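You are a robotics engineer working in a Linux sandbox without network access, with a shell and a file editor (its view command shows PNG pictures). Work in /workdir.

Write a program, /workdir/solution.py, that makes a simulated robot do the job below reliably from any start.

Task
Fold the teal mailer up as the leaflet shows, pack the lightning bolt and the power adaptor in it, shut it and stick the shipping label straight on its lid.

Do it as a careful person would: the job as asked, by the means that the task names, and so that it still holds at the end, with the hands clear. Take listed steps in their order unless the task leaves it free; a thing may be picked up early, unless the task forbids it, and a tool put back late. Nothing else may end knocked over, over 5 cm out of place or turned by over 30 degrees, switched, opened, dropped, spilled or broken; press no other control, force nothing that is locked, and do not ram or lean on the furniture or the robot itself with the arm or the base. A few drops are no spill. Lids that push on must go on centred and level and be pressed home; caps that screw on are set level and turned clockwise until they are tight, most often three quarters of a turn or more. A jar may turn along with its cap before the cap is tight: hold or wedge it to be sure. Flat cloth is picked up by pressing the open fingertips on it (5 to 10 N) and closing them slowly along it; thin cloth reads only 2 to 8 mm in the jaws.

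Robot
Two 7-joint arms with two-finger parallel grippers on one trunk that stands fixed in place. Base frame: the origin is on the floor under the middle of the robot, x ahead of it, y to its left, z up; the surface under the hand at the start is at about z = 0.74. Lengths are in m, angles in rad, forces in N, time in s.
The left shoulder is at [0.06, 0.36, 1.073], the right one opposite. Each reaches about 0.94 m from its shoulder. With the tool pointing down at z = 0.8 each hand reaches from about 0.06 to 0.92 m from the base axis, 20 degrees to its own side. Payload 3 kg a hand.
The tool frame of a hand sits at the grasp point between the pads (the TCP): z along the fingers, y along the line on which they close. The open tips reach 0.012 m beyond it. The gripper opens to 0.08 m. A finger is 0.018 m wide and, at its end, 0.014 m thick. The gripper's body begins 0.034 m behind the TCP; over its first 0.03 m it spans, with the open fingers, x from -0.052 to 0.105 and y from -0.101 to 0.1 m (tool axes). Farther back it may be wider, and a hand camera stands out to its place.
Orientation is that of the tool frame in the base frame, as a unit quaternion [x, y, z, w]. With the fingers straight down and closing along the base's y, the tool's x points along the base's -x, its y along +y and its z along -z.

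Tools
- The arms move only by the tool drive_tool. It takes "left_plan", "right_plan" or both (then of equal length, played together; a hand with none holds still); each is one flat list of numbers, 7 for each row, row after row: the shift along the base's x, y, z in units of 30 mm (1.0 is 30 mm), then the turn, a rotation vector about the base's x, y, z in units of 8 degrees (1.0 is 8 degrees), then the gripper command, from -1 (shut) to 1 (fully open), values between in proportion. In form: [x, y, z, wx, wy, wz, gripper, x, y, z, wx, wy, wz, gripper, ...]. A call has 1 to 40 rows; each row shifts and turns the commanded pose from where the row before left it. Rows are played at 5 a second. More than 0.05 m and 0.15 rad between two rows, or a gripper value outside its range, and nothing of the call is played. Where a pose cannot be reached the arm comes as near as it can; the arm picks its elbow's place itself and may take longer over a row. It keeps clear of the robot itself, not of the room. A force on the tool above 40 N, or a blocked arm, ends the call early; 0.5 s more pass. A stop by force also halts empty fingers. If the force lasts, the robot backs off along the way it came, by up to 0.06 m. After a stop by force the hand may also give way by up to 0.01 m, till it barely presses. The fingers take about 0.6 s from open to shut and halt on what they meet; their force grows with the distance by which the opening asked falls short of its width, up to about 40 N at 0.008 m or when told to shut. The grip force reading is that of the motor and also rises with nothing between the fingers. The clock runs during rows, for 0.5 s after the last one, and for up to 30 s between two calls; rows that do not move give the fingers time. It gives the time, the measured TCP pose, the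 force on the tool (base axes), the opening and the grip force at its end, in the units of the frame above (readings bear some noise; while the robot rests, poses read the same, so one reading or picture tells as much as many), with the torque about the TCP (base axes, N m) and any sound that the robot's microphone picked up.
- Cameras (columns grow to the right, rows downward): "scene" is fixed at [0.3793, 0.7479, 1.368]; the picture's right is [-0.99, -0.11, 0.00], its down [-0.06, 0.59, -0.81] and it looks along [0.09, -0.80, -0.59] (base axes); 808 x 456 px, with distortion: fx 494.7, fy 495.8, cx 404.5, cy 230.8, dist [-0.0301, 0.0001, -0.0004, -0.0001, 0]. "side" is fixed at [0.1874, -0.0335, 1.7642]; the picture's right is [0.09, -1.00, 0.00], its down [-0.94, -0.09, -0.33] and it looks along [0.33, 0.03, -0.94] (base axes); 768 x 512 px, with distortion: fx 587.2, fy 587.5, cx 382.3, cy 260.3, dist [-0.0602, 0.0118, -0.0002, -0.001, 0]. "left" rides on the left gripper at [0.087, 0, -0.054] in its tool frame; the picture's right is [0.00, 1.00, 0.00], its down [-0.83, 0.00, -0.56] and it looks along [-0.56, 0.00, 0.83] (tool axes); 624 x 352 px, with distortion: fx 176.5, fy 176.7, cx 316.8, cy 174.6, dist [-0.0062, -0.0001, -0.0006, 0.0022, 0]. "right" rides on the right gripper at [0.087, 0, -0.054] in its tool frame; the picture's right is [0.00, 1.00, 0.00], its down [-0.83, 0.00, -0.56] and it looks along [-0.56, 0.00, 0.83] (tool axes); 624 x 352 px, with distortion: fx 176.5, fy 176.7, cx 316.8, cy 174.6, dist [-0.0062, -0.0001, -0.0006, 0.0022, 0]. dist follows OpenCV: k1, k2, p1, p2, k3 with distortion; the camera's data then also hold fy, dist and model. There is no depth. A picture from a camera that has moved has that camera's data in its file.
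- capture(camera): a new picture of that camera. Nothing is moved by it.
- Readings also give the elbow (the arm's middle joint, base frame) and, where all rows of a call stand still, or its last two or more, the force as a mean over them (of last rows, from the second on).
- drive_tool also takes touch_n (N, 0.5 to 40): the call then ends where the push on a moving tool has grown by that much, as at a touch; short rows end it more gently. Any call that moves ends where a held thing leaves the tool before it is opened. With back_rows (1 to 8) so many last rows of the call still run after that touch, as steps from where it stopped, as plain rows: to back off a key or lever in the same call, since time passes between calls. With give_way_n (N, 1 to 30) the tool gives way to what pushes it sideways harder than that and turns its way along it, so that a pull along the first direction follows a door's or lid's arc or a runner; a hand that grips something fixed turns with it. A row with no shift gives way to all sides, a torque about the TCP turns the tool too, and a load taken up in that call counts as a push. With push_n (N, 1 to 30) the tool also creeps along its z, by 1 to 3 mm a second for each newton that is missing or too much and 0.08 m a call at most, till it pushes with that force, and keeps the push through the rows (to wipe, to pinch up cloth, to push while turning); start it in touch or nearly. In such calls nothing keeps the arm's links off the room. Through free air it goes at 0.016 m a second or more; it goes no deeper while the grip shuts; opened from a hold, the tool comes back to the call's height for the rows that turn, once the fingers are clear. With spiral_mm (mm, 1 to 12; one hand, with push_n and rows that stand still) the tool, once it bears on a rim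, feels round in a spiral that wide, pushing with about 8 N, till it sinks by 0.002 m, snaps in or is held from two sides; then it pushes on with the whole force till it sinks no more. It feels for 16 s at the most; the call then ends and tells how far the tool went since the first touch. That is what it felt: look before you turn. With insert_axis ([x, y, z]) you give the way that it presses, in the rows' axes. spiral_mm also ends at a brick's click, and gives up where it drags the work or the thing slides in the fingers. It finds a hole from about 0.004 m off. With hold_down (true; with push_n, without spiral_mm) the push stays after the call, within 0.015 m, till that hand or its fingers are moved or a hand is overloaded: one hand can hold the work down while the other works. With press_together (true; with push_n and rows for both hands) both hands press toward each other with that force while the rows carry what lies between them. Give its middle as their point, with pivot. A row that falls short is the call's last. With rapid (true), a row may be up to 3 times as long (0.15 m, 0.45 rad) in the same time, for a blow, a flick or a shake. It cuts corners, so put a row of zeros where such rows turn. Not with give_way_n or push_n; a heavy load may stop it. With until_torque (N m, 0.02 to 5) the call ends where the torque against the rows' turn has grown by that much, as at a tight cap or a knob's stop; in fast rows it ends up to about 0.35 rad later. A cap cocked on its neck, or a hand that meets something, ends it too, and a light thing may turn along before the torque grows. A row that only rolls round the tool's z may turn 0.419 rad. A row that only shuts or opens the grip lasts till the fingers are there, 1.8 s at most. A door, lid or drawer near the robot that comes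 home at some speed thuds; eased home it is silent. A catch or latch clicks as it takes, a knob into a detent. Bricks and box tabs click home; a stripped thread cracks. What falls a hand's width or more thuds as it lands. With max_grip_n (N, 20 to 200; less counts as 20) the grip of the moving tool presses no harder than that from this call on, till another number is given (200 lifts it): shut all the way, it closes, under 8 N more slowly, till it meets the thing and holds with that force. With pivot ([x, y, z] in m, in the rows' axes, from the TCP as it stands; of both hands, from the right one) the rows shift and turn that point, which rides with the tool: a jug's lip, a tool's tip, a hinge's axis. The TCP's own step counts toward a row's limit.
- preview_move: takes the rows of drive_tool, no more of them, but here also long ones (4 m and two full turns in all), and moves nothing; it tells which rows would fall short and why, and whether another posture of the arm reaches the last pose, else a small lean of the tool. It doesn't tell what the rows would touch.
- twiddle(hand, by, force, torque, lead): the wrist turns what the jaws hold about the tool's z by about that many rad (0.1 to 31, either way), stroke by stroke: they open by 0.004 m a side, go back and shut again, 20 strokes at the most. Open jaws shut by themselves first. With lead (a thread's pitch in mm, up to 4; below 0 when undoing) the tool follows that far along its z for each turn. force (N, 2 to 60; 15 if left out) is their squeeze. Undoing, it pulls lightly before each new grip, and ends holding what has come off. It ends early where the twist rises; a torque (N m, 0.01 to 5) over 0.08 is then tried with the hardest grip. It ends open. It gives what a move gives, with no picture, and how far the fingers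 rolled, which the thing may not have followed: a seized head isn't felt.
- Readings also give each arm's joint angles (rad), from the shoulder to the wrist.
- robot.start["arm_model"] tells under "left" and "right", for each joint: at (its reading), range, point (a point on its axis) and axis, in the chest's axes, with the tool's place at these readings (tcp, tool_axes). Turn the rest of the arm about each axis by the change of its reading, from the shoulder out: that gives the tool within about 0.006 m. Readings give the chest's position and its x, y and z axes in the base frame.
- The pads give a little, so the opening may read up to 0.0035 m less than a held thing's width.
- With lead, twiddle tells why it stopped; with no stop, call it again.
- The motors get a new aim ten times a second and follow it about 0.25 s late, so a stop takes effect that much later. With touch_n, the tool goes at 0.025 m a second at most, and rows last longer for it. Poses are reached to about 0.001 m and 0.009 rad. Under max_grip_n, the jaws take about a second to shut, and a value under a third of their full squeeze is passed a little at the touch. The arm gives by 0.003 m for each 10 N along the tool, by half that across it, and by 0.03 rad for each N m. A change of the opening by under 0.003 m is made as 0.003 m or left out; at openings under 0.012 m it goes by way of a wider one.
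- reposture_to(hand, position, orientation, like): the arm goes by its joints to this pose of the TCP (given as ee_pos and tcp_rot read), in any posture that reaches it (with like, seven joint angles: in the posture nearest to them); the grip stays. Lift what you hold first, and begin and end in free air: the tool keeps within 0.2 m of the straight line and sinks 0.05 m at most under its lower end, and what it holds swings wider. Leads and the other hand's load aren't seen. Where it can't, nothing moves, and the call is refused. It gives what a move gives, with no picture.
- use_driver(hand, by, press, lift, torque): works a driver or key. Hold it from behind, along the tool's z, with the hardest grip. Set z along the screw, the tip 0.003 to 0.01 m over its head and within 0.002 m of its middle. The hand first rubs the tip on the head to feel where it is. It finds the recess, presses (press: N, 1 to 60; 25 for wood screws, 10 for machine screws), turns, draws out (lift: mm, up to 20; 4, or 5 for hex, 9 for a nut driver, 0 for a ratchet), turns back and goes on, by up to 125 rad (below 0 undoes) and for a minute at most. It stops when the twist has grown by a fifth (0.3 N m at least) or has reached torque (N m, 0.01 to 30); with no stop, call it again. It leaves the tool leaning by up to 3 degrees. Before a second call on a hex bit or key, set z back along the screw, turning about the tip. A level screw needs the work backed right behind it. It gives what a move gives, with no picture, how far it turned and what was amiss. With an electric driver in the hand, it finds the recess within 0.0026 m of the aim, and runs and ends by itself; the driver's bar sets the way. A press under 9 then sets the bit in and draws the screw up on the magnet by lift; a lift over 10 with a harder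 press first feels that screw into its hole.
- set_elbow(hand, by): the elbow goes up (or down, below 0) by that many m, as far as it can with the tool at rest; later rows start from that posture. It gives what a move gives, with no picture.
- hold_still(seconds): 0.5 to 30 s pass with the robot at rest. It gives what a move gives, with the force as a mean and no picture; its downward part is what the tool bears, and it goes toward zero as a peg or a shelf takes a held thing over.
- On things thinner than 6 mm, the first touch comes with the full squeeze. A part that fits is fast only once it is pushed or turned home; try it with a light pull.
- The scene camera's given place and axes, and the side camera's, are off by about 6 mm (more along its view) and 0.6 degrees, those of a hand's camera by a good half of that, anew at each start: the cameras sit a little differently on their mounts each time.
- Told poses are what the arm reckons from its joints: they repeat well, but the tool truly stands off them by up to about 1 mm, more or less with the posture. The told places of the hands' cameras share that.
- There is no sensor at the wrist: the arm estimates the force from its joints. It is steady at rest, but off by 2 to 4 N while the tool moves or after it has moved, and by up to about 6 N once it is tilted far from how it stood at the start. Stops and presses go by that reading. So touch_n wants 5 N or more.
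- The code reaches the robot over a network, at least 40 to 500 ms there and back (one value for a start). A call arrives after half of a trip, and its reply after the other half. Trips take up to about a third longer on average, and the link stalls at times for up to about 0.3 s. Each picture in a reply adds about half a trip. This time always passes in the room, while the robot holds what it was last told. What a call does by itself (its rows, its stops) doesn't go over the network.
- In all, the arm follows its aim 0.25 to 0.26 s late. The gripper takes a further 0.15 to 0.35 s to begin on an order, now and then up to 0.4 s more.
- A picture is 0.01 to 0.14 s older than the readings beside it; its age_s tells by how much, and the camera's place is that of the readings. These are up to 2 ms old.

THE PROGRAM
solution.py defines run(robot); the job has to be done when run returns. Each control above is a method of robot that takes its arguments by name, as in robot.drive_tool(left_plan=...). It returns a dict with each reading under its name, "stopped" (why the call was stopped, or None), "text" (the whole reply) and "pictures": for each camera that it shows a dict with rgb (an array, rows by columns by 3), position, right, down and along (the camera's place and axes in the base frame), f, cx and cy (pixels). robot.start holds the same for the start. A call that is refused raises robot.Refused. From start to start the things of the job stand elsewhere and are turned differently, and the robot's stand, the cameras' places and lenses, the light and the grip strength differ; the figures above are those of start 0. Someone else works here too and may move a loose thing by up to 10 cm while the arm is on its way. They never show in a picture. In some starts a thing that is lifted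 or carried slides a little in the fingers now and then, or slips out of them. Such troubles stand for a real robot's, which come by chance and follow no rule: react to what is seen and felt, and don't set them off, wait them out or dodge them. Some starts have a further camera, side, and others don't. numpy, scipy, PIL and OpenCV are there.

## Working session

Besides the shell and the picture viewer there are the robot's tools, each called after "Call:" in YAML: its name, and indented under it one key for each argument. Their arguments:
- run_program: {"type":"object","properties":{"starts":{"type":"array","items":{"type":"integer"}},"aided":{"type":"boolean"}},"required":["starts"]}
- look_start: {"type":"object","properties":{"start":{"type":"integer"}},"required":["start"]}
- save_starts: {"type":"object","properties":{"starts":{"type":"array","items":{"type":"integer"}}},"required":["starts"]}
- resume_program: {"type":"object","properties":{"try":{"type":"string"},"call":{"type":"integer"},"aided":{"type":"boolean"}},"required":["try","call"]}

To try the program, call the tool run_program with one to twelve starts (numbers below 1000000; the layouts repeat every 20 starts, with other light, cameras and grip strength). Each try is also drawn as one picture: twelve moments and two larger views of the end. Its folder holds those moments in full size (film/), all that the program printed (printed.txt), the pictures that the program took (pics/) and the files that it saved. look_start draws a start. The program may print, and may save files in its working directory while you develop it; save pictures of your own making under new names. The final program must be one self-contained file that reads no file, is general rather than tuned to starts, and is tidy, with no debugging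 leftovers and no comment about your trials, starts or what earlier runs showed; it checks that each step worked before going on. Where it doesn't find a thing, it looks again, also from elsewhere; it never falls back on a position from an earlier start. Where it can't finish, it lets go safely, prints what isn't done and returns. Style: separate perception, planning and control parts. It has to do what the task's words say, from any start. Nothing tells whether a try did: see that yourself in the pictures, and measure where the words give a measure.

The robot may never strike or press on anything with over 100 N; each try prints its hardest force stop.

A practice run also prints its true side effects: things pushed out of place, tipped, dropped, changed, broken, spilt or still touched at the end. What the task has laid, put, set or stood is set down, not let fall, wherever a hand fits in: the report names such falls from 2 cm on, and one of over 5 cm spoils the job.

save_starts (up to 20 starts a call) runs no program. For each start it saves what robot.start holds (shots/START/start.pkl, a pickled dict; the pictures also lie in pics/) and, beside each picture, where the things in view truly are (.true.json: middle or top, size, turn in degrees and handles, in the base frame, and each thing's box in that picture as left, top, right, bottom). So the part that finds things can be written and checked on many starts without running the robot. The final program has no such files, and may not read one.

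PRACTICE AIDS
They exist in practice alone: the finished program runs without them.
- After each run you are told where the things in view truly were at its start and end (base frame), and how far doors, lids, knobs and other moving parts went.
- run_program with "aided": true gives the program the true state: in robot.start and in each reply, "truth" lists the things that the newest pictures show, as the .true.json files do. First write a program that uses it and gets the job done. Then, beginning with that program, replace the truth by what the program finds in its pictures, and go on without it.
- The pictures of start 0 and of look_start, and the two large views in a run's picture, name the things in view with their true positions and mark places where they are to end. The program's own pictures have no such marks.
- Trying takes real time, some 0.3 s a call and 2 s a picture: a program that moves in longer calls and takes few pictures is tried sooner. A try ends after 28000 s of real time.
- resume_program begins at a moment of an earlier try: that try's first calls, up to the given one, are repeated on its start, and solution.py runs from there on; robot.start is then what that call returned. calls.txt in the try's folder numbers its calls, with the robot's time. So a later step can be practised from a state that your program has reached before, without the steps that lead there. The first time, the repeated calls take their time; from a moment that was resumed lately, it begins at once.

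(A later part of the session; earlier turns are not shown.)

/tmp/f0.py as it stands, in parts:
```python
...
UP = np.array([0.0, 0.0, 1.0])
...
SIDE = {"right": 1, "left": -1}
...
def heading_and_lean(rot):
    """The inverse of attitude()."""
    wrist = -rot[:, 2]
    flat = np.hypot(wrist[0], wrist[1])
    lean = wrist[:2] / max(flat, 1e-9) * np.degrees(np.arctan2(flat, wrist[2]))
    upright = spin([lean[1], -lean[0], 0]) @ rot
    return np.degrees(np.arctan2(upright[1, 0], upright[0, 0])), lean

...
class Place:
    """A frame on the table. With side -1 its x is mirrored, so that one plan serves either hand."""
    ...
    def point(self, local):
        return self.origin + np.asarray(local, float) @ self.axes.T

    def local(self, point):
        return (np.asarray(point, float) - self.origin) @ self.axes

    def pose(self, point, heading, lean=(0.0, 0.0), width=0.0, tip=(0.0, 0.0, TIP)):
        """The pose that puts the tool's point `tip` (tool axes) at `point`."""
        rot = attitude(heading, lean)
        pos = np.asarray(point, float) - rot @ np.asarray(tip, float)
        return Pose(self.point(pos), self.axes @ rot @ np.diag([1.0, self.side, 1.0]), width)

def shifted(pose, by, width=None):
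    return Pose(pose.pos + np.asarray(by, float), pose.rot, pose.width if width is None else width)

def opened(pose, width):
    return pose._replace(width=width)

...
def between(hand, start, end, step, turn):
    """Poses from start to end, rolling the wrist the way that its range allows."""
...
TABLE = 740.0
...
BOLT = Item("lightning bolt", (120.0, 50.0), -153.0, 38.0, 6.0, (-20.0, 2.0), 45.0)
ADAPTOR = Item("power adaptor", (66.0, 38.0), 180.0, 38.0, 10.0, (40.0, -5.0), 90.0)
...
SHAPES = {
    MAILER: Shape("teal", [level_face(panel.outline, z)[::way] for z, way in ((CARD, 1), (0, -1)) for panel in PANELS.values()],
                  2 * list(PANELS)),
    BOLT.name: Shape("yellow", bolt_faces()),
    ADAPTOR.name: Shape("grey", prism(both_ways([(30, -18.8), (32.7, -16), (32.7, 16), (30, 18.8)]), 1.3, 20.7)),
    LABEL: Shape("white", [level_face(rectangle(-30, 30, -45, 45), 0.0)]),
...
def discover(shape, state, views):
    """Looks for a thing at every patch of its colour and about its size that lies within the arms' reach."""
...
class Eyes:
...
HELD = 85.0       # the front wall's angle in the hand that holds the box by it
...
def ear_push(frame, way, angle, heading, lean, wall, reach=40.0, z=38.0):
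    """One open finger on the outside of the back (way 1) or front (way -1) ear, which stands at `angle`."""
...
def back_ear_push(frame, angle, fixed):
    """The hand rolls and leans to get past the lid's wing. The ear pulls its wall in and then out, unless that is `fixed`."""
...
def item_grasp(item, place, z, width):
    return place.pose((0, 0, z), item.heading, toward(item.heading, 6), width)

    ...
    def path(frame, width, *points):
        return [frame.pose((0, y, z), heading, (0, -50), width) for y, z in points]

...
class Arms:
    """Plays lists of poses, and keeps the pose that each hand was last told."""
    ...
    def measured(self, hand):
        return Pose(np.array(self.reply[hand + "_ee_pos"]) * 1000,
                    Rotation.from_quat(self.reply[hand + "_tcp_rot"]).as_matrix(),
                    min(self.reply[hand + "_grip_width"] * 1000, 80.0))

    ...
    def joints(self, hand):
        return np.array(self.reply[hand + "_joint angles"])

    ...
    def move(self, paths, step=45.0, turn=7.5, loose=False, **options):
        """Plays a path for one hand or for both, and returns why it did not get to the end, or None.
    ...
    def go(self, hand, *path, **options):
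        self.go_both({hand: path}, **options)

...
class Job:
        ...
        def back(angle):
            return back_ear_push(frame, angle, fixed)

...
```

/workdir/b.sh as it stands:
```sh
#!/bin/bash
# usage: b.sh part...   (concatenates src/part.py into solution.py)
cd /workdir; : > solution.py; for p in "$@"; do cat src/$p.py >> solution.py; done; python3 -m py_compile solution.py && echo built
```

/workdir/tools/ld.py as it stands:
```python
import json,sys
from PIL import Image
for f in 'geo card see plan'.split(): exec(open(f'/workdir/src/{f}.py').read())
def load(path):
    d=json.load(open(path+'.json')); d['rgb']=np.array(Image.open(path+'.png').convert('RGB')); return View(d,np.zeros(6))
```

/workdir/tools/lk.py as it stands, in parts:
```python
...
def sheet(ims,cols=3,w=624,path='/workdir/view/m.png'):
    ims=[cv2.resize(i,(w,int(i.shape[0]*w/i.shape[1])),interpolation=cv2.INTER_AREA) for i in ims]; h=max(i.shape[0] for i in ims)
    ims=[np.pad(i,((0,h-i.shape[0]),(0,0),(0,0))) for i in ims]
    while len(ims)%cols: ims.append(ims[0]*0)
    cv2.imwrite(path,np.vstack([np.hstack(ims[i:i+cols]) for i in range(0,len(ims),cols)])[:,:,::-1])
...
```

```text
truly, at the start (base frame, m): teal mailer middle [0.54, 0.119, 0.741], turned -104.0 degrees; lightning bolt middle [0.76, 0.286, 0.748], turned 38.0 degrees; teal mailer inside top [0.544, 0.118, 0.743], turned -104.0 degrees; power adaptor middle [0.825, 0.162, 0.751], turned 58.0 degrees; shipping label middle [0.676, -0.284, 0.815], turned -84.0 degrees; teal mailer left inner wall middle [0.588, 0.307, 0.741], turned to 0.0 degrees (shut 90.0, open 0.0); label feeder middle [0.713, -0.28, 0.777], turned -84.0 degrees; teal mailer left wall top middle [0.58, 0.273, 0.741], turned to 0.0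 degrees (shut 90.0, open 0.0); teal mailer left outer wall middle [0.571, 0.24, 0.741], turned to -0.0 degrees (shut 90.0, open 0.0); teal mailer left front ear middle [0.485, 0.251, 0.741], turned to -0.0 degrees (shut 90.0, open 0.0); teal mailer right lid wing middle [0.683, -0.027, 0.741], turned to 0.0 degrees (shut 90.0, open 0.0); teal mailer right back ear middle [0.596, -0.014, 0.741], turned to 0.0 degrees (shut 90.0, open 0.0); teal mailer left back ear middle [0.653, 0.208, 0.741], turned to 0.0 degrees (shut 90.0, open 0.0); teal mailer right inner wall middle [0.492, -0.07, 0.741], turned to 0.0 degrees (shut 90.0, open 0.0); teal mailer right wall top middle [0.501, -0.036, 0.741], turned to 0.0 degrees (shut 90.0, open 0.0); teal mailer right outer wall middle [0.509, -0.003, 0.741], turned to -0.0 degrees (shut 90.0, open 0.0)
truly, at the end (base frame, m): teal mailer middle [0.473, 0.005, 0.741], turned -91.0 degrees; lightning bolt middle [0.47, 0.029, 0.751], turned 133.0 degrees; teal mailer inside top [0.477, 0.005, 0.743], turned -91.0 degrees; power adaptor middle [0.465, -0.033, 0.754], turned 178.0 degrees; shipping label middle [0.474, -0.015, 0.806], turned -92.0 degrees; teal mailer right wall top middle [0.472, -0.086, 0.805], turned to 89.3 degrees (shut 90.0, open 0.0); teal mailer left wall top middle [0.475, 0.095, 0.805], turned to 87.7 degrees (shut 90.0, open 0.0); teal mailer right lid wing middle [0.472, -0.076, 0.781], turned to 92.8 degrees (shut 90.0, open 0.0); teal mailer left lid wing middle [0.476, 0.086, 0.781], turned to 90.7 degrees (shut 90.0, open 0.0); teal mailer right outer wall middle [0.472, -0.089, 0.773], turned to 89.6 degrees (shut 90.0, open 0.0); teal mailer left outer wall middle [0.475, 0.098, 0.773],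 turned to 89.6 degrees (shut 90.0, open 0.0); teal mailer right inner wall middle [0.472, -0.082, 0.774], turned to 90.0 degrees (shut 90.0, open 0.0); teal mailer left inner wall middle [0.475, 0.091, 0.774], turned to 91.7 degrees (shut 90.0, open 0.0); teal mailer right back ear middle [0.503, -0.086, 0.771], turned to 89.5 degrees (shut 90.0, open 0.0); teal mailer right front ear middle [0.44, -0.085, 0.772], turned to 89.5 degrees (shut 90.0, open 0.0); teal mailer left front ear middle [0.443, 0.095, 0.772], turned to 89.5 degrees (shut 90.0, open 0.0)
truly, parts that move: teal mailer left inner wall turns from 90 (shut) to 0 (open) degrees: 0 at the start, 0 to 121.5 on the way, 91.7 at the end; teal mailer left wall top turns from 90 (shut) to 0 (open) degrees: 0 at the start, -0.3 to 90 on the way, 87.7 at the end; teal mailer left outer wall turns from 90 (shut) to 0 (open) degrees: -0 at the start, -0 to 90.4 on the way, 89.6 at the end; teal mailer left front ear turns from 90 (shut) to 0 (open) degrees: -0 at the start, -13 to 147.3 on the way, 89.5 at the end; teal mailer right lid wing turns from 90 (shut) to 0 (open) degrees: 0 at the start, -0.7 to 160.9 on the way, 92.8 at the end; teal mailer right back ear turns from 90 (shut) to 0 (open) degrees: 0 at the start, -15.6 to 148 on the way, 89.5 at the end; teal mailer left back ear turns from 90 (shut) to 0 (open) degrees: 0 at the start, -15.6 to 153.7 on the way, 89.5 at the end; teal mailer right inner wall turns from 90 (shut) to 0 (open) degrees: 0 at the start, -0.4 to 105.4 on the way, 90 at the end
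Trouble in packing the lightning bolt: a hand fell short of its pose
The mailer is folded, packed, shut and labelled.

start 418: the program ran to its end; ended at 1048 s after 460 calls; force stops 0; side effects: none; picture: runs/104_start418/film.png
truly, at the start (base frame, m): teal mailer middle [0.549, -0.008, 0.741], turned -61.0 degrees; lightning bolt middle [0.799, 0.331, 0.748], turned -48.0 degrees; teal mailer inside top [0.553, -0.006, 0.743], turned -61.0 degrees; power adaptor middle [0.525, 0.327, 0.751], turned -128.0 degrees; shipping label middle [0.655, -0.295, 0.815], turned -76.0 degrees; label feeder middle [0.692, -0.285, 0.777], turned -76.0 degrees; teal mailer right inner wall middle [0.643, -0.178, 0.741], turned to 0.0 degrees (shut 90.0, open 0.0); teal mailer right wall top middle [0.627, -0.148, 0.741], turned to 0.0 degrees (shut 90.0, open 0.0); teal mailer right outer wall middle [0.61, -0.117, 0.741], turned to -0.0 degrees (shut 90.0, open 0.0); teal mailer right front ear middle [0.529, -0.15, 0.741], turned to -0.0 degrees (shut 90.0, open 0.0); teal mailer left lid wing middle [0.651, 0.169, 0.741], turned to 0.0 degrees (shut 90.0, open 0.0); teal mailer right back ear middle [0.681, -0.066, 0.741], turned to 0.0 degrees (shut 90.0, open 0.0); teal mailer left back ear middle [0.569, 0.135, 0.741], turned to 0.0 degrees (shut 90.0, open 0.0); teal mailer left inner wall middle [0.455, 0.162, 0.741], turned to 0.0 degrees (shut 90.0, open 0.0); teal mailer left wall top middle [0.472, 0.132, 0.741], turned to 0.0 degrees (shut 90.0, open 0.0); teal mailer left outer wall middle [0.489, 0.102, 0.741], turned to -0.0 degrees (shut 90.0, open 0.0)
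truly, at the end (base frame, m): teal mailer middle [0.487, 0.01, 0.741], turned -90.0 degrees; lightning bolt middle [0.486, 0.033, 0.751], turned -47.0 degrees; teal mailer inside top [0.491, 0.01, 0.743], turned -90.0 degrees; power adaptor middle [0.48, -0.027, 0.754], turned -1.0 degrees; shipping label middle [0.488, -0.012, 0.804], turned -90.0 degrees; teal mailer left wall top middle [0.487, 0.1, 0.805], turned to 87.2 degrees (shut 90.0, open 0.0); teal mailer right wall top middle [0.487, -0.08, 0.804], turned to 91.1 degrees (shut 90.0, open 0.0); teal mailer left lid wing middle [0.488, 0.09, 0.779], turned to 95.2 degrees (shut 90.0, open 0.0); teal mailer left outer wall middle [0.487, 0.103, 0.773], turned to 89.6 degrees (shut 90.0, open 0.0); teal mailer right lid wing middle [0.488, -0.071, 0.779], turned to 92.9 degrees (shut 90.0, open 0.0); teal mailer left inner wall middle [0.487, 0.096, 0.774], turned to 92.2 degrees (shut 90.0, open 0.0); teal mailer right outer wall middle [0.487, -0.084, 0.773], turned to 89.6 degrees (shut 90.0, open 0.0); teal mailer right inner wall middle [0.487, -0.077, 0.773], turned to 88.3 degrees (shut 90.0, open 0.0); teal mailer left front ear middle [0.455, 0.1, 0.772], turned to 89.5 degrees (shut 90.0, open 0.0); teal mailer left back ear middle [0.518, 0.1, 0.771], turned to 89.5 degrees (shut 90.0, open 0.0); teal mailer right front ear middle [0.455, -0.08, 0.772], turned to 89.5 degrees (shut 90.0, open 0.0)
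truly, parts that move: teal mailer right inner wall turns from 90 (shut) to 0 (open) degrees: 0 at the start, -0.1 to 93.6 on the way, 88.3 at the end; teal mailer right wall top turns from 90 (shut) to 0 (open) degrees: 0 at the start, -0.3 to 99 on the way, 91.1 at the end; teal mailer right outer wall turns from 90 (shut) to 0 (open) degrees: -0 at the start, -2.2 to 90 on the way, 89.6 at the end; teal mailer right front ear turns from 90 (shut) to 0 (open) degrees: -0 at the start, -16 to 144.7 on the way, 89.5 at the end; teal mailer left lid wing turns from 90 (shut) to 0 (open) degrees: 0 at the start, -32 to 163.5 on the way, 95.2 at the end; teal mailer right back ear turns from 90 (shut) to 0 (open) degrees: 0 at the start, -14.2 to 147.6 on the way, 89.5 at the end; teal mailer left back ear turns from 90 (shut) to 0 (open) degrees: 0 at the start, -14.2 to 154.2 on the way, 89.5 at the end; teal mailer left inner wall turns from 90 (shut) to 0 (open) degrees: 0 at the start, 0 to 120.7 on the way, 92.2 at the end
The mailer is folded, packed, shut and labelled.
```

```bash
cd /workdir; tail -75 runs/104_start414/calls.txt | cut -c1-200; ls runs/104_start414/film; ls runs/104_start414/pics/*.png | tail -32 | xargs -n1 basename | tr '\n' ' '
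```

```text
285 591.7 s capture
286 592.0 s capture
287 595.9 s drive_tool
288 597.0 s hold_still
289 597.2 s capture
290 597.5 s capture
291 599.6 s drive_tool
292 600.8 s hold_still
293 601.0 s capture
294 601.2 s capture
295 606.9 s drive_tool
296 608.5 s drive_tool
297 611.6 s drive_tool
298 612.7 s drive_tool
299 613.9 s hold_still
300 614.1 s capture
301 615.5 s drive_tool
302 616.6 s hold_still
303 616.8 s capture
304 618.5 s drive_tool
305 620.4 s drive_tool
306 621.9 s drive_tool
307 623.4 s drive_tool
308 625.6 s drive_tool
309 626.8 s hold_still
310 627.0 s capture
311 630.0 s drive_tool
312 631.2 s hold_still
313 631.4 s capture
314 632.4 s drive_tool
315 634.0 s drive_tool
316 635.4 s drive_tool
317 636.8 s drive_tool
318 638.3 s drive_tool
319 639.8 s drive_tool
320 641.0 s hold_still
321 641.2 s capture
322 644.4 s drive_tool
323 646.1 s drive_tool
324 651.3 s reposture_to
325 652.5 s hold_still
326 652.7 s capture
327 653.0 s capture
328 656.9 s drive_tool
329 658.0 s hold_still
330 658.3 s capture
331 658.6 s capture
332 661.9 s drive_tool
333 663.0 s hold_still
334 663.2 s capture
335 663.5 s capture
336 665.9 s drive_tool
337 667.1 s hold_still
338 667.3 s capture
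339 667.6 s capture
340 671.3 s drive_tool
341 672.5 s hold_still
342 672.7 s capture
343 673.0 s capture
344 677.0 s drive_tool
345 678.2 s hold_still
346 678.4 s capture
347 678.7 s capture
348 682.0 s drive_tool
349 683.2 s hold_still
350 683.4 s capture
351 683.7 s capture
352 686.1 s drive_tool
353 687.3 s hold_still
354 687.5 s capture
355 687.8 s capture
356 689.9 s drive_tool
357 691.1 s hold_still
358 691.3 s capture
359 691.5 s capture
00_0s.png
01_21s.png
02_64s.png
03_89s.png
04_114s.png
05_163s.png
06_207s.png
07_295s.png
08_373s.png
09_466s.png
10_640s.png
11_692s.png
315_right.png 319_left.png 327_left.png 331_right.png 332_left.png 335_right.png 336_left.png 339_right.png 340_left.png 347_left.png 350_left.png 357_right.png 360_left.png 369_left.png 374_right.png 375_left.png 378_right.png 379_left.png 382_right.png 383_left.png 386_right.png 387_left.png 390_right.png 391_left.png 395_right.png 396_left.png 399_right.png 400_left.png 403_right.png 404_left.png 407_right.png 408_left.png 
```

View /workdir/runs/104_start414/film.png

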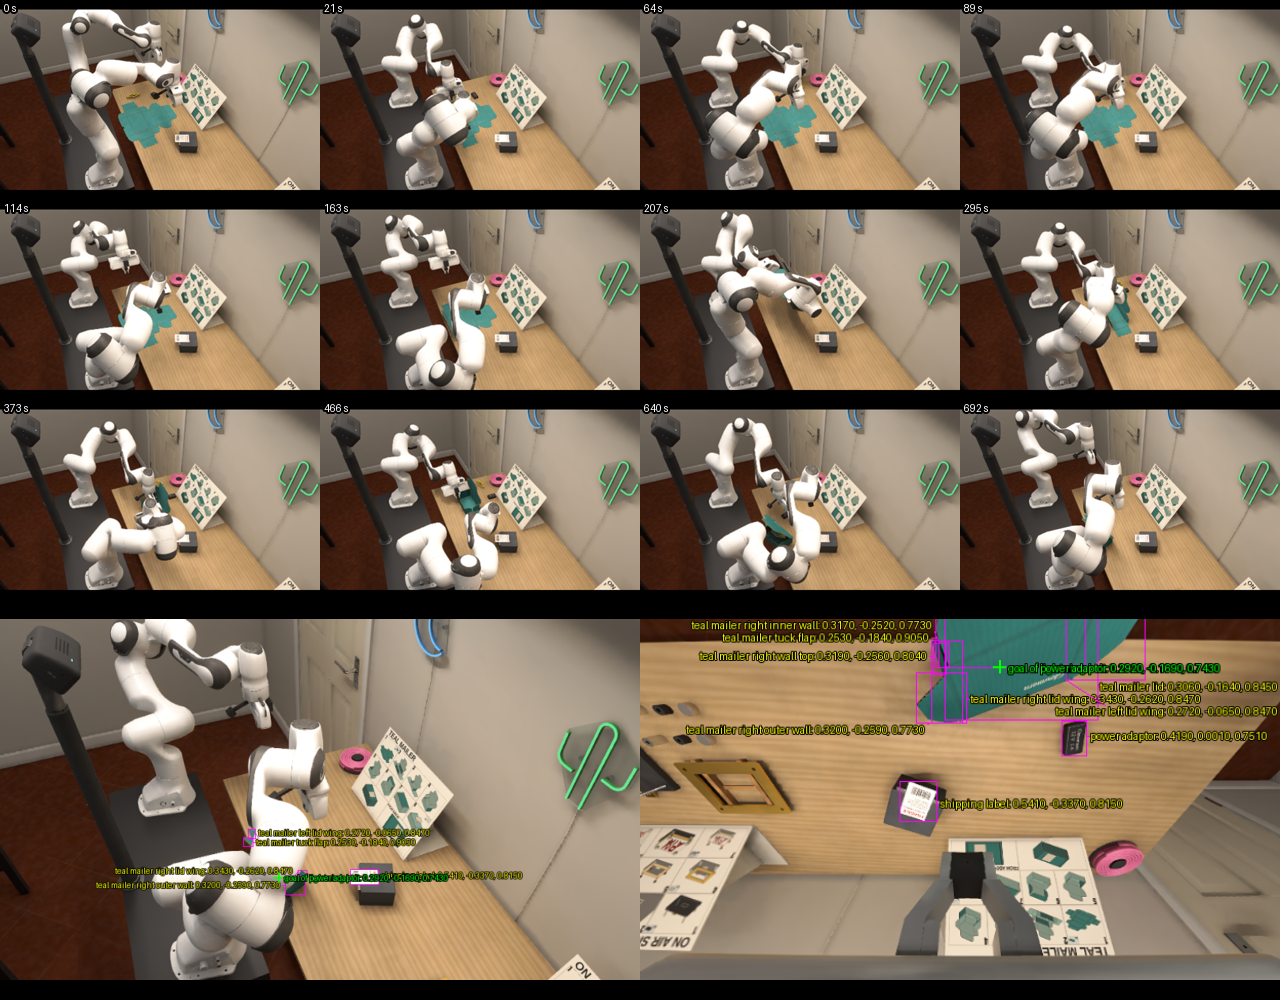

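```bash
cd /workdir; cat > tools/sheet.py <<'P'
import sys,json
from PIL import Image,ImageDraw
run=sys.argv[1]; names=sys.argv[2:]; cols=3; w,h=468,264
W=Image.new('RGB',(cols*w,-(-len(names)//cols)*h))
for i,n in enumerate(names):
    p=f'/workdir/runs/{run}/pics/{n}'; m=Image.open(p+'.png').convert('RGB').resize((w,h)); d=json.load(open(p+'.json'))
    ImageDraw.Draw(m).text((3,3),n+' '+str([round(x*1000) for x in d['position']]),fill=(255,255,0)); W.paste(m,(i%cols*w,i//cols*h))
W.save('/workdir/view/sheet.png')
P
python3 tools/sheet.py 104_start414 327_left 331_right 332_left 335_right 336_left 339_right 340_left 347_left 350_left 357_right 360_left 369_left
```

```text
(no output)
```

View /workdir/view/sheet.png

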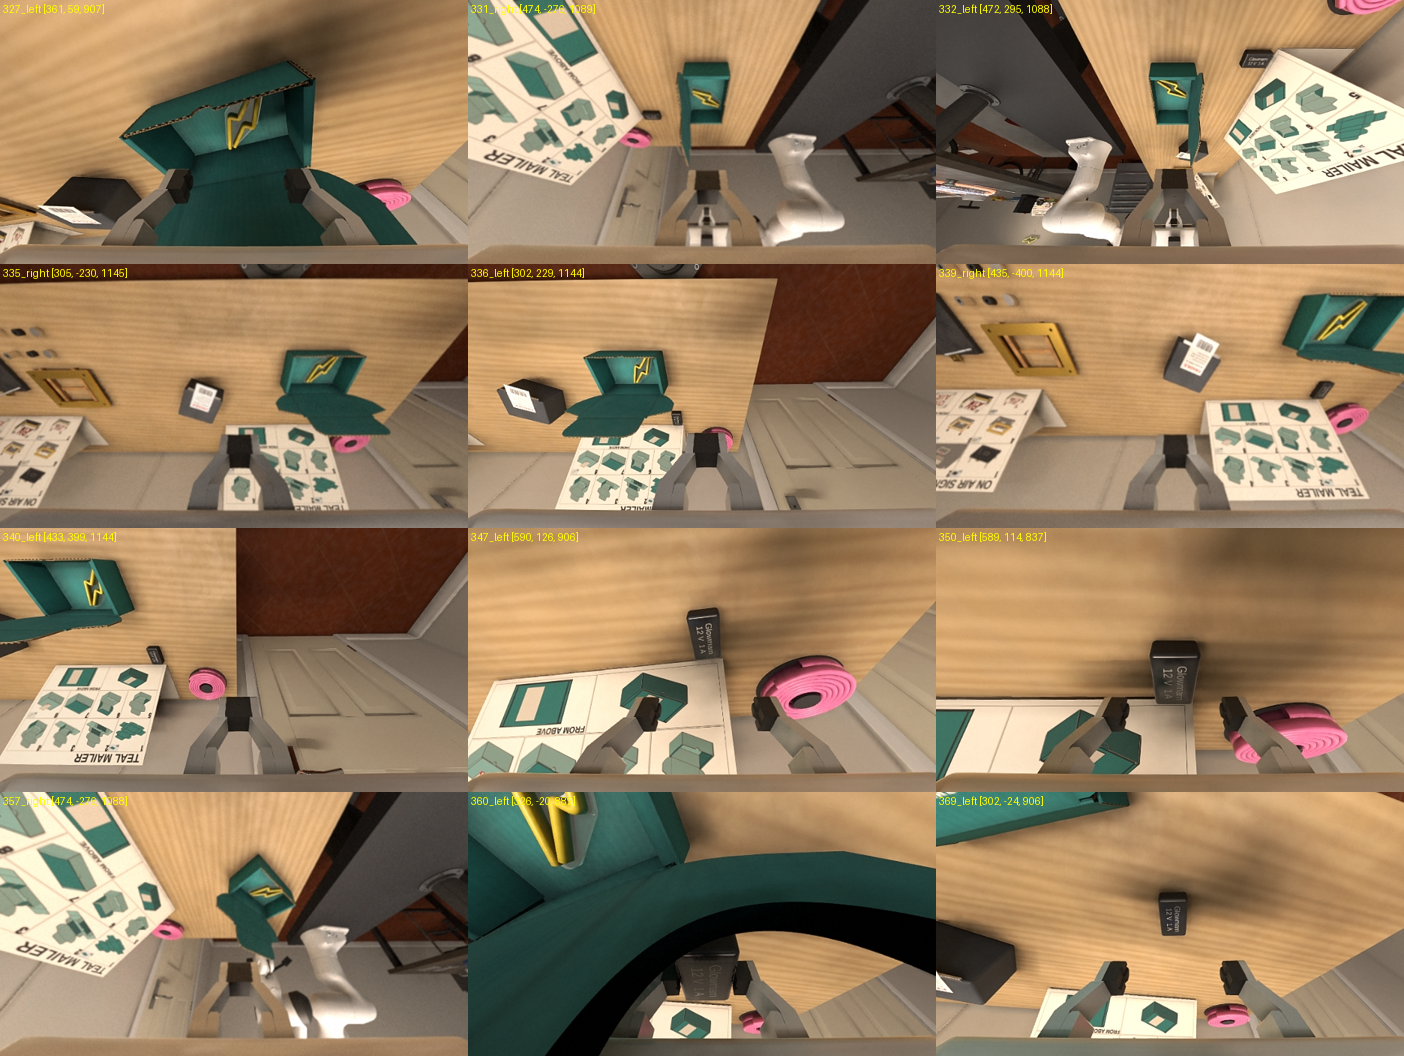

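```bash
cd /workdir; cat > src/t5.py <<'P'

np.set_printoptions(precision=1, suppress=True, linewidth=250)
def run(robot):
    a=Arms.__new__(Arms); a.robot=robot; a.reply=robot.start; a.clicks=0
    a.told={h:a.measured(h) for h in SIDE}; a.told['left']=opened(a.told['left'],0); a.told['right']=opened(a.told['right'],0)
    def show(tag):
        r=robot.capture(camera='right'); T={t['name']:t for t in r.get('truth',[])}
        p=a.measured('left'); m=T.get('teal mailer',{})
        print(tag,p.pos,heading_and_lean(p.rot),a.joints('left'),np.array(a.reply['left_elbow'])*1000,m.get('centre'),m.get('yaw'),{k[12:]:v['now'] for k,v in T.items() if 'now' in v and ('lid' in k or 'tuck' in k)})
    show('start')
    box=Place((475,10,TABLE),-90); spot=Place(box.point((*ADAPTOR.spot,0)),0)
    goal=shifted(item_grasp(ADAPTOR,spot,130,0),box.axes@(-230,-70,0))
    for p in between('left',a.told['left'],goal,35,10):
        a.move({'left':[p]}); show('step')
P
./b.sh geo card see plan ctl t5
```

```text
built
```

Call:
resume_program:
  try: "104_start414"
  call: 307
  aided: true

```text
start 414: the program ran to its end; ended at 635 s after 19 calls; force stops 0; side effects: order adaptor is still touched; order box flap is still touched; picture: runs/105_start414/film.png
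truly, at the start (base frame, m): teal mailer middle [0.344, -0.038, 0.741], turned -87.0 degrees; lightning bolt middle [0.399, 0.246, 0.748], turned 169.0 degrees; teal mailer inside top [0.348, -0.038, 0.743], turned -87.0 degrees; power adaptor middle [0.559, 0.179, 0.751], turned -84.0 degrees; shipping label middle [0.541, -0.337, 0.815], turned -114.0 degrees; label feeder middle [0.576, -0.353, 0.777], turned -114.0 degrees; teal mailer right lid wing middle [0.524, -0.135, 0.741], turned to 0.0 degrees (shut 90.0, open 0.0); teal mailer right back ear middle [0.436, -0.149, 0.741], turned to 0.0 degrees (shut 90.0, open 0.0); teal mailer right inner wall middle [0.354, -0.232, 0.741], turned to 0.0 degrees (shut 90.0, open 0.0); teal mailer right wall top middle [0.352, -0.198, 0.741], turned to 0.0 degrees (shut 90.0, open 0.0); teal mailer left lid wing middle [0.513, 0.076, 0.741], turned to 0.0 degrees (shut 90.0, open 0.0); teal mailer right outer wall middle [0.35, -0.163, 0.741], turned to -0.0 degrees (shut 90.0, open 0.0); teal mailer lid middle [0.518, -0.029, 0.741], turned to -0.0 degrees (shut 90.0, open 0.0); teal mailer back wall middle [0.432, -0.034, 0.741], turned to -0.0 degrees (shut 90.0, open 0.0); pink neon reel middle [0.825, 0.28, 0.758], turned 12.0 degrees; teal mailer left back ear middle [0.425, 0.081, 0.741], turned to 0.0 degrees (shut 90.0, open 0.0)
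truly, at the end (base frame, m): teal mailer middle [0.397, 0.02, 0.741], turned -46.0 degrees; lightning bolt middle [0.384, 0.037, 0.751], turned 177.0 degrees; teal mailer inside top [0.4, 0.023, 0.743], turned -46.0 degrees; power adaptor middle [0.401, 0.2, 0.872], turned 1.0 degrees; shipping label middle [0.541, -0.337, 0.815], turned -114.0 degrees; teal mailer left lid wing middle [0.36, 0.13, 0.859], turned to 1.3 degrees (shut 90.0, open 0.0); teal mailer left back ear middle [0.357, 0.107, 0.772], turned to 89.5 degrees (shut 90.0, open 0.0); teal mailer lid middle [0.433, 0.054, 0.859], turned to 6.8 degrees (shut 90.0, open 0.0); teal mailer left wall top middle [0.335, 0.086, 0.805], turned to 87.1 degrees (shut 90.0, open 0.0); teal mailer tuck flap middle [0.425, 0.047, 0.941], turned to 0.0 degrees (shut 90.0, open 0.0); teal mailer left outer wall middle [0.332, 0.088, 0.773], turned to 89.6 degrees (shut 90.0, open 0.0); teal mailer left inner wall middle [0.337, 0.083, 0.774], turned to 92.3 degrees (shut 90.0, open 0.0); teal mailer back wall middle [0.438, 0.059, 0.773], turned to 90.3 degrees (shut 90.0, open 0.0); teal mailer left front ear middle [0.312, 0.064, 0.772], turned to 89.5 degrees (shut 90.0, open 0.0); teal mailer right lid wing middle [0.505, -0.022, 0.859], turned to -0.4 degrees (shut 90.0, open 0.0); teal mailer front wall middle [0.356, -0.019, 0.773], turned to 89.3 degrees (shut 90.0, open 0.0)
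truly, parts that move: teal mailer right lid wing turns from 90 (shut) to 0 (open) degrees: 0 at the start, -0.7 to 0 on the way, -0.4 at the end; teal mailer right back ear turns from 90 (shut) to 0 (open) degrees: 0 at the start, -17 to 148.2 on the way, 89.5 at the end; teal mailer right inner wall turns from 90 (shut) to 0 (open) degrees: 0 at the start, -0.4 to 96.6 on the way, 88.3 at the end; teal mailer right wall top turns from 90 (shut) to 0 (open) degrees: 0 at the start, -0.7 to 98.7 on the way, 91 at the end; teal mailer left lid wing turns from 90 (shut) to 0 (open) degrees: 0 at the start, -0.5 to 1.4 on the way, 1.3 at the end; teal mailer right outer wall turns from 90 (shut) to 0 (open) degrees: -0 at the start, -2.8 to 90.3 on the way, 89.6 at the end; teal mailer lid turns from 90 (shut) to 0 (open) degrees: -0 at the start, -0 to 7.2 on the way, 6.8 at the end; teal mailer back wall turns from 90 (shut) to 0 (open) degrees: -0 at the start, -0.2 to 144 on the way, 90.3 at the end
start [681.5 114.3 881.1] (np.float64(177.93551061686853), array([-5.5, -0. ])) [-0.6  1.   1.2  1.7 -1.1  1.1  1. ] [ 345.1  446.9 1206.1] [0.474, 0.009, 0.741] -90.0 {'left lid wing': -0.4, 'lid': 3.9, 'tuck flap': 0.0, 'right lid wing': -0.4}
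step [649.9 122.9 880.8] (np.float64(177.93551061686853), array([-5.8, -0.1])) [-0.6  1.   1.2  1.9 -1.2  1.   1. ] [ 331.   462.9 1224. ] [0.474, 0.009, 0.741] -90.0 {'left lid wing': -0.4, 'lid': 3.9, 'tuck flap': 0.0, 'right lid wing': -0.4}
step [618.4 132.8 881.1] (np.float64(177.93551061686853), array([-5.8, -0.2])) [-0.7  0.9  1.2  2.  -1.2  1.   1.1] [ 315.8  481.1 1236.1] [0.474, 0.009, 0.741] -90.0 {'left lid wing': -0.4, 'lid': 3.9, 'tuck flap': 0.0, 'right lid wing': -0.4}
step [587.2 142.9 881.2] (np.float64(178.50890271414042), array([-5.8, -0.2])) [-0.8  0.9  1.3  2.1 -1.2  1.   1.1] [ 299.1  492.  1251.9] [0.474, 0.009, 0.741] -90.0 {'left lid wing': -0.4, 'lid': 3.9, 'tuck flap': 0.0, 'right lid wing': -0.4}
step [556.2 152.2 881.5] (np.float64(178.50890271414042), array([-5.8, -0.3])) [-0.9  0.9  1.3  2.2 -1.2  0.9  1.1] [ 281.9  504.9 1262.7] [0.473, 0.01, 0.741] -89.0 {'left lid wing': 1.2, 'lid': 4.3, 'tuck flap': 0.0, 'right lid wing': -0.4}
step [524.4 161.8 881.4] (np.float64(178.96767154047032), array([-5.8, -0.2])) [-1.   0.8  1.4  2.3 -1.2  0.9  1.2] [ 262.8  514.  1278.1] [0.46, 0.012, 0.741] -81.0 {'left lid wing': 1.4, 'lid': 5.4, 'tuck flap': 0.0, 'right lid wing': -0.4}
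step [493.4 171.7 881.6] (np.float64(179.08236949266146), array([-6.2, -0.2])) [-1.1  0.8  1.4  2.5 -1.2  0.9  1.2] [ 243.1  524.9 1287. ] [0.443, 0.017, 0.741] -72.0 {'left lid wing': 1.4, 'lid': 6.4, 'tuck flap': 0.0, 'right lid wing': -0.4}
step [462.2 180.9 881.5] (np.float64(179.19706928359128), array([-6.2, -0.2])) [-1.2  0.8  1.5  2.6 -1.2  0.9  1.2] [ 221.9  532.9 1297.9] [0.425, 0.02, 0.741] -62.0 {'left lid wing': 1.4, 'lid': 7.1, 'tuck flap': 0.0, 'right lid wing': -0.4}
step [429.8 189.9 882.1] (np.float64(179.77058777591242), array([-6.1, -0.2])) [-1.3  0.8  1.6  2.7 -1.2  0.8  1.3] [ 200.1  545.  1303.1] [0.409, 0.021, 0.742] -54.0 {'left lid wing': 1.4, 'lid': 7.1, 'tuck flap': 0.0, 'right lid wing': -0.4}
step [398.5 199.6 882.2] (np.float64(179.77058777591242), array([-6.2, -0.2])) [-1.4  0.8  1.7  2.8 -1.3  0.8  1.3] [ 175.9  556.1 1307. ] [0.397, 0.02, 0.741] -47.0 {'left lid wing': 1.3, 'lid': 6.9, 'tuck flap': 0.0, 'right lid wing': -0.4}
```

```bash
cd /workdir; cat > tools/track.py <<'P'
import glob,sys
exec(open('/workdir/tools/ld.py').read())
run,name=sys.argv[1],{'a':ADAPTOR.name,'b':BOLT.name}[sys.argv[2]]
for p in sorted(glob.glob(f'/workdir/runs/{run}/pics/*_left.png')):
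    if not int(sys.argv[3])<=int(p.split('/')[-1][:3])<=int(sys.argv[4]): continue
    v=load(p[:-4]); f=discover(SHAPES[name],{'z':TABLE},[v])
    print(p.split('/')[-1],v.position.round(),'-' if f['support']<0.5 else {k:round(float(x),1) for k,x in f.items()})
P
python3 tools/track.py 104_start414 a 1 350
```

```text
004_left.png [ 303.  230. 1144.] {'x': 231.2, 'y': 136.1, 'yaw': -89.6, 'z': 740.0, 'support': 0.7}
014_left.png [ 338.  246. 1088.] {'x': 555.0, 'y': 185.7, 'yaw': -84.3, 'z': 740.0, 'support': 0.8}
019_left.png [338. 175. 919.] {'x': 573.2, 'y': 171.7, 'yaw': -173.8, 'z': 740.0, 'support': 1.0}
024_left.png [ 302.  230. 1144.] {'x': 553.0, 'y': 179.0, 'yaw': -81.0, 'z': 740.0, 'support': 0.9}
031_left.png [309. 220. 908.] -
034_left.png [306. 218. 838.] -
050_left.png [ 302.  230. 1144.] {'x': 553.0, 'y': 179.1, 'yaw': -79.0, 'z': 740.0, 'support': 0.8}
057_left.png [554. 272. 908.] {'x': 558.0, 'y': 181.6, 'yaw': -83.8, 'z': 740.0, 'support': 1.0}
061_left.png [546. 270. 838.] {'x': 557.6, 'y': 179.9, 'yaw': -83.7, 'z': 740.0, 'support': 0.9}
078_left.png [ 341.  249. 1089.] -
087_left.png [491. -12. 890.] -
101_left.png [460. -14. 773.] -
114_left.png [ 341.  248. 1090.] -
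123_left.png [187. 101. 901.] {'x': 651.7, 'y': 208.5, 'yaw': -0.9, 'z': 740.0, 'support': 0.6}
150_left.png [374. 156. 836.] -
158_left.png [ 468.  293. 1087.] {'x': 655.2, 'y': 208.0, 'yaw': -179.4, 'z': 740.0, 'support': 1.0}
162_left.png [469. 298. 955.] {'x': 658.6, 'y': 205.1, 'yaw': -179.3, 'z': 740.0, 'support': 1.0}
181_left.png [ 471.  295. 1088.] {'x': 655.0, 'y': 208.2, 'yaw': -179.8, 'z': 740.0, 'support': 1.0}
186_left.png [ 474.  294. 1088.] {'x': 655.1, 'y': 207.8, 'yaw': -179.8, 'z': 740.0, 'support': 1.0}
206_left.png [468. 396. 880.] -
238_left.png [ 474.  295. 1088.] {'x': 654.4, 'y': -416.4, 'yaw': -85.7, 'z': 740.0, 'support': 0.7}
244_left.png [392. 215. 884.] -
290_left.png [ 474.  295. 1088.] -
294_left.png [ 303.  230. 1143.] -
298_left.png [ 433.  399. 1144.] {'x': 680.9, 'y': 115.6, 'yaw': -178.1, 'z': 740.0, 'support': 0.9}
305_left.png [617. 379. 907.] -
308_left.png [617. 379. 837.] -
319_left.png [388.  58. 882.] -
327_left.png [361.  59. 907.] -
332_left.png [ 472.  295. 1088.] -
336_left.png [ 302.  229. 1144.] -
340_left.png [ 433.  399. 1144.] {'x': 916.7, 'y': -300.7, 'yaw': -148.4, 'z': 740.0, 'support': 0.8}
347_left.png [590. 126. 906.] -
350_left.png [589. 114. 837.] -
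```

```bash
cd /workdir; python3 - <<'P'
import glob,pickle,numpy as np,re,os
n=0
for d in sorted(glob.glob('runs/*')):
    if not os.path.exists(d+'/fits.pkl'): continue
    try: F,S,M=pickle.load(open(d+'/fits.pkl','rb'))
    except Exception: continue
    if not F or not any(f[4] for f in F): continue
    D=[l for l in open(d+'/dbg.txt') if re.match(r'\d+ #\d+',l)]
    idx=lambda l:int(re.match(r'\d+ #(\d+)',l).group(1))
    full=any('finding the things' in l for l in D); steps=[l.split('==== ')[1][:-4].strip() for l in D if '====' in l]
    n+=1; last={}; out=[]
    for i,name,_,_,T in F:
        for k in ('lightning bolt','power adaptor','label feeder','pink neon reel','mailer leaflet'):
            if k in T:
                p=np.array(T[k]['centre'][:2])*1000
                if k in last and np.linalg.norm(p-last[k][0])>12:
                    st=[l.split('==== ')[1].strip()[:-1] for l in D if '====' in l and idx(l)<=i][-1]
                    gr=any('gripped' in l and last[k][1]-40<=idx(l)<=i for l in D)
                    inbox=np.linalg.norm(p-np.array(T['teal mailer']['centre'][:2])*1000)<70 if 'teal mailer' in T else 0
                    if not inbox and np.linalg.norm(p-last[k][0])<115: out.append(f"{k[:6]} {last[k][0].round()}->{p.round()} yaw {last[k][2]:.0f}->{T[k]['yaw']:.0f} [{st}/{name[:10]}]{' G' if gr else ''}")
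                last[k]=(p,i,T[k]['yaw'])
    if out: print(d[5:],len(set(steps)),*out,sep='\n     ')
print(n)
P
```

```text
073_start0
     6
     lightn [680. 281.]->[659. 339.] yaw 112->90 [making room 0/find power] G
073_start5
     4
     lightn [521. 299.]->[541. 300.] yaw -13->-16 [making room 1/look] G
     lightn [541. 300.]->[584. 345.] yaw -16->-16 [making room 1/hover 40] G
074_start0
     16
     lightn [680. 281.]->[679. 339.] yaw 112->90 [making room 0/find power] G
     power  [598. 400.]->[651. 402.] yaw 180->180 [packing the power adaptor 0/hover 40] G
074_start10
     15
     lightn [310. 346.]->[362. 293.] yaw -87->-86 [packing the lightning bolt 1/hover 40]
     lightn [362. 293.]->[403. 261.] yaw -86->-45 [packing the lightning bolt 1/confirm] G
074_start9
     16
     power  [455. 388.]->[543. 371.] yaw 0->0 [making room 0/hover 40]
079_start11
     16
     lightn [692. 363.]->[704. 348.] yaw -76->-80 [packing the lightning bolt 1/look] G
079_start3
     16
     power  [621. 285.]->[660. 322.] yaw -62->-90 [raising the front wall 0/look] G
     lightn [563. 415.]->[508. 425.] yaw -150->-149 [packing the lightning bolt 0/hover 40]
079_start4
     16
     lightn [448. 271.]->[396. 273.] yaw -100->-87 [making room 0/hover 40]
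079_start6
     16
     power  [574. 371.]->[661. 317.] yaw 39->89 [raising the front wall 0/look] G
079_start8
     16
     lightn [675. 304.]->[718. 340.] yaw -46->-58 [making room 0/hover 40]
     lightn [718. 340.]->[660. 341.] yaw -58->-91 [making room 0/find power] G
080_start0
     16
     lightn [680. 281.]->[680. 339.] yaw 112->90 [making room 0/find power] G
     power  [425. 298.]->[503. 301.] yaw 123->123 [making room 0/hover 40] G
080_start10
     16
     power  [510. 253.]->[595. 219.] yaw -113->-117 [making room 0/hover 40]
     power  [595. 219.]->[681. 281.] yaw -117->-45 [raising the front wall 0/look] G
080_start13
     16
     mailer [772. -38.]->[800. -35.] yaw -88->-90 [standing the walls up 1/look]
080_start14
     16
     power  [559. 179.]->[590. 116.] yaw -84->-88 [making room 0/hover 40] G
080_start18
     16
     power  [525. 327.]->[458. 298.] yaw -128->-127 [making room 0/hover 40]
080_start5
     16
     lightn [521. 299.]->[473. 227.] yaw -13->-7 [making room 0/hover 40]
085_start109
     3
     power  [455. 388.]->[536. 404.] yaw 0->7 [making room 0/hover 40]
085_start17
     3
     lightn [438. 399.]->[454. 386.] yaw -108->-79 [making room 1/look] G
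085_start3
     3
     power  [621. 285.]->[661. 322.] yaw -62->-90 [raising the front wall 0/look] G
095_start214
     3
     power  [554. 180.]->[658. 199.] yaw -73->-1 [raising the front wall 0/look] G
100_start306
     5
     power  [574. 371.]->[661. 318.] yaw 39->88 [raising the front wall 0/look] G
102_start306
     16
     power  [574. 371.]->[661. 319.] yaw 39->-90 [raising the front wall 0/look] G
102_start313
     9
     lightn [588. 245.]->[623. 300.] yaw 178->-180 [making room 0/hover 40]
     lightn [623. 300.]->[621. 401.] yaw -180->180 [making room 0/find power] G
102_start317
     16
     lightn [438. 400.]->[503. 415.] yaw -108->-105 [making room 0/hover 40]
103_start213
     16
     lightn [588. 245.]->[651. 310.] yaw 178->90 [making room 0/find power] G
103_start313
     16
     lightn [588. 245.]->[647. 310.] yaw 178->89 [making room 0/find power] G
61
```

```bash
cd /workdir; ls runs/104_start414/pics/*.png | xargs -n1 basename | awk -F_ '$1>=180 && $1<=298' | tr '\n' ' '; python3 tools/sheet.py 104_start414 186_left 206_left 238_left 237_right 244_left 290_left 2>&1 | tail -1
```

```text
180_right.png 181_left.png 185_right.png 186_left.png 206_left.png 237_right.png 238_left.png 243_right.png 244_left.png 259_right.png 289_right.png 290_left.png 293_right.png 294_left.png 297_right.png 298_left.png 
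```

View /workdir/view/sheet.png

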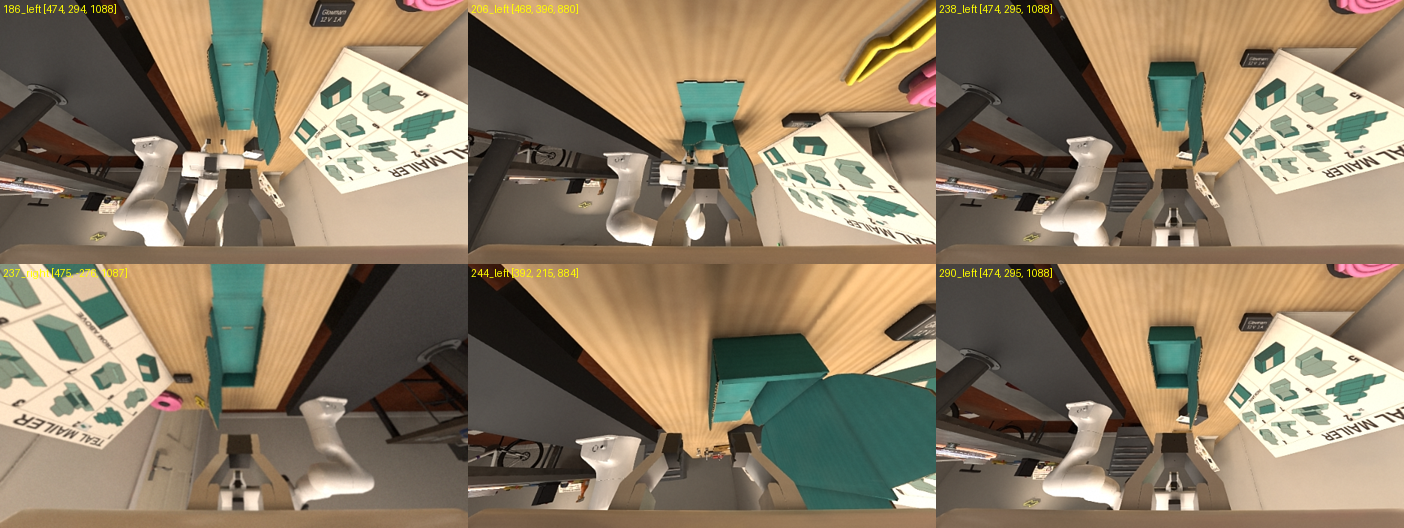

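```bash
cd /workdir; grep -n capture runs/104_start414/calls.txt | awk '{print $1,$2}' | cut -d: -f2 | sed -n 26,40p | tr '\n' ';'; echo; ls runs/104_start414/pics/*.png | xargs -n1 basename | grep -v ^000 | sed -n 26,40p | tr '\n' ' '; echo; sed -n 150,185p runs/104_start414/calls.txt
```

```text
119 231.7;120 232.0;126 244.6;127 244.9;130 251.0;131 251.3;146 299.0;147 299.3;151 306.3;152 306.6;169 352.0;197 420.6;198 420.9;203 428.3;204 428.6;
148_right.png 150_left.png 157_right.png 158_left.png 161_right.png 162_left.png 180_right.png 181_left.png 185_right.png 186_left.png 206_left.png 237_right.png 238_left.png 243_right.png 244_left.png 
150 306.1 s hold_still
151 306.3 s capture
152 306.6 s capture
153 308.5 s drive_tool
154 310.8 s drive_tool
155 311.9 s drive_tool
156 312.8 s drive_tool
157 318.3 s drive_tool
158 322.0 s hold_still
159 331.3 s drive_tool
160 335.0 s hold_still
161 337.2 s drive_tool
162 339.1 s drive_tool
163 340.6 s drive_tool
164 343.2 s drive_tool
165 345.1 s drive_tool
166 347.2 s drive_tool
167 350.4 s drive_tool
168 351.8 s hold_still
169 352.0 s capture
170 352.9 s drive_tool
171 355.1 s drive_tool
172 357.3 s drive_tool
173 360.2 s drive_tool
174 364.9 s drive_tool
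175 373.1 s drive_tool
176 377.6 s drive_tool
177 380.1 s drive_tool
178 381.4 s drive_tool
179 382.3 s drive_tool
180 387.6 s drive_tool
181 390.1 s drive_tool
182 391.4 s drive_tool
183 392.3 s drive_tool
184 397.4 s drive_tool
185 400.1 s drive_tool
```

```bash
cd /workdir; cat > src/t5.py <<'P'

np.set_printoptions(precision=1, suppress=True, linewidth=250)
def run(robot):
    a=Arms.__new__(Arms); a.robot=robot; a.reply=robot.start; a.clicks=0
    a.told={h:a.measured(h) for h in SIDE}; a.told['left']=opened(a.told['left'],80); a.told['right']=opened(a.told['right'],0)
    def show(tag):
        T={}
        for c in ('scene','right'):
            T.update({t['name']:t for t in robot.capture(camera=c).get('truth',[])})
        p=a.measured('left'); m=T.get('power adaptor',{})
        print(tag,frame.local(p.pos),np.array(heading_and_lean(p.rot)[0]),m.get('centre'),m.get('yaw'))
    frame=Place((475,10,TABLE),-90,-1); out=frame.axes@(1,0,0)
    front=lambda angle: ear_push(frame,-1,angle,0,(0,0),HELD); back=lambda angle: back_ear_push(frame,angle,False)
    show('start')
    start = shifted(back(0), frame.axes @ (3, 14, 0))
    a.go('left',*map(front, range(130, 69, -20)), frame.pose((175, -60, 110), 0, width=80)); show('up')
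    for p in (shifted(start, 50 * out + 50 * UP), shifted(start, 25 * out), start, *map(back, range(0, 151, 15))):
        a.move({'left':[p]},step=15); show('step')
P
./b.sh geo card see plan ctl t5
```

```text
built
```

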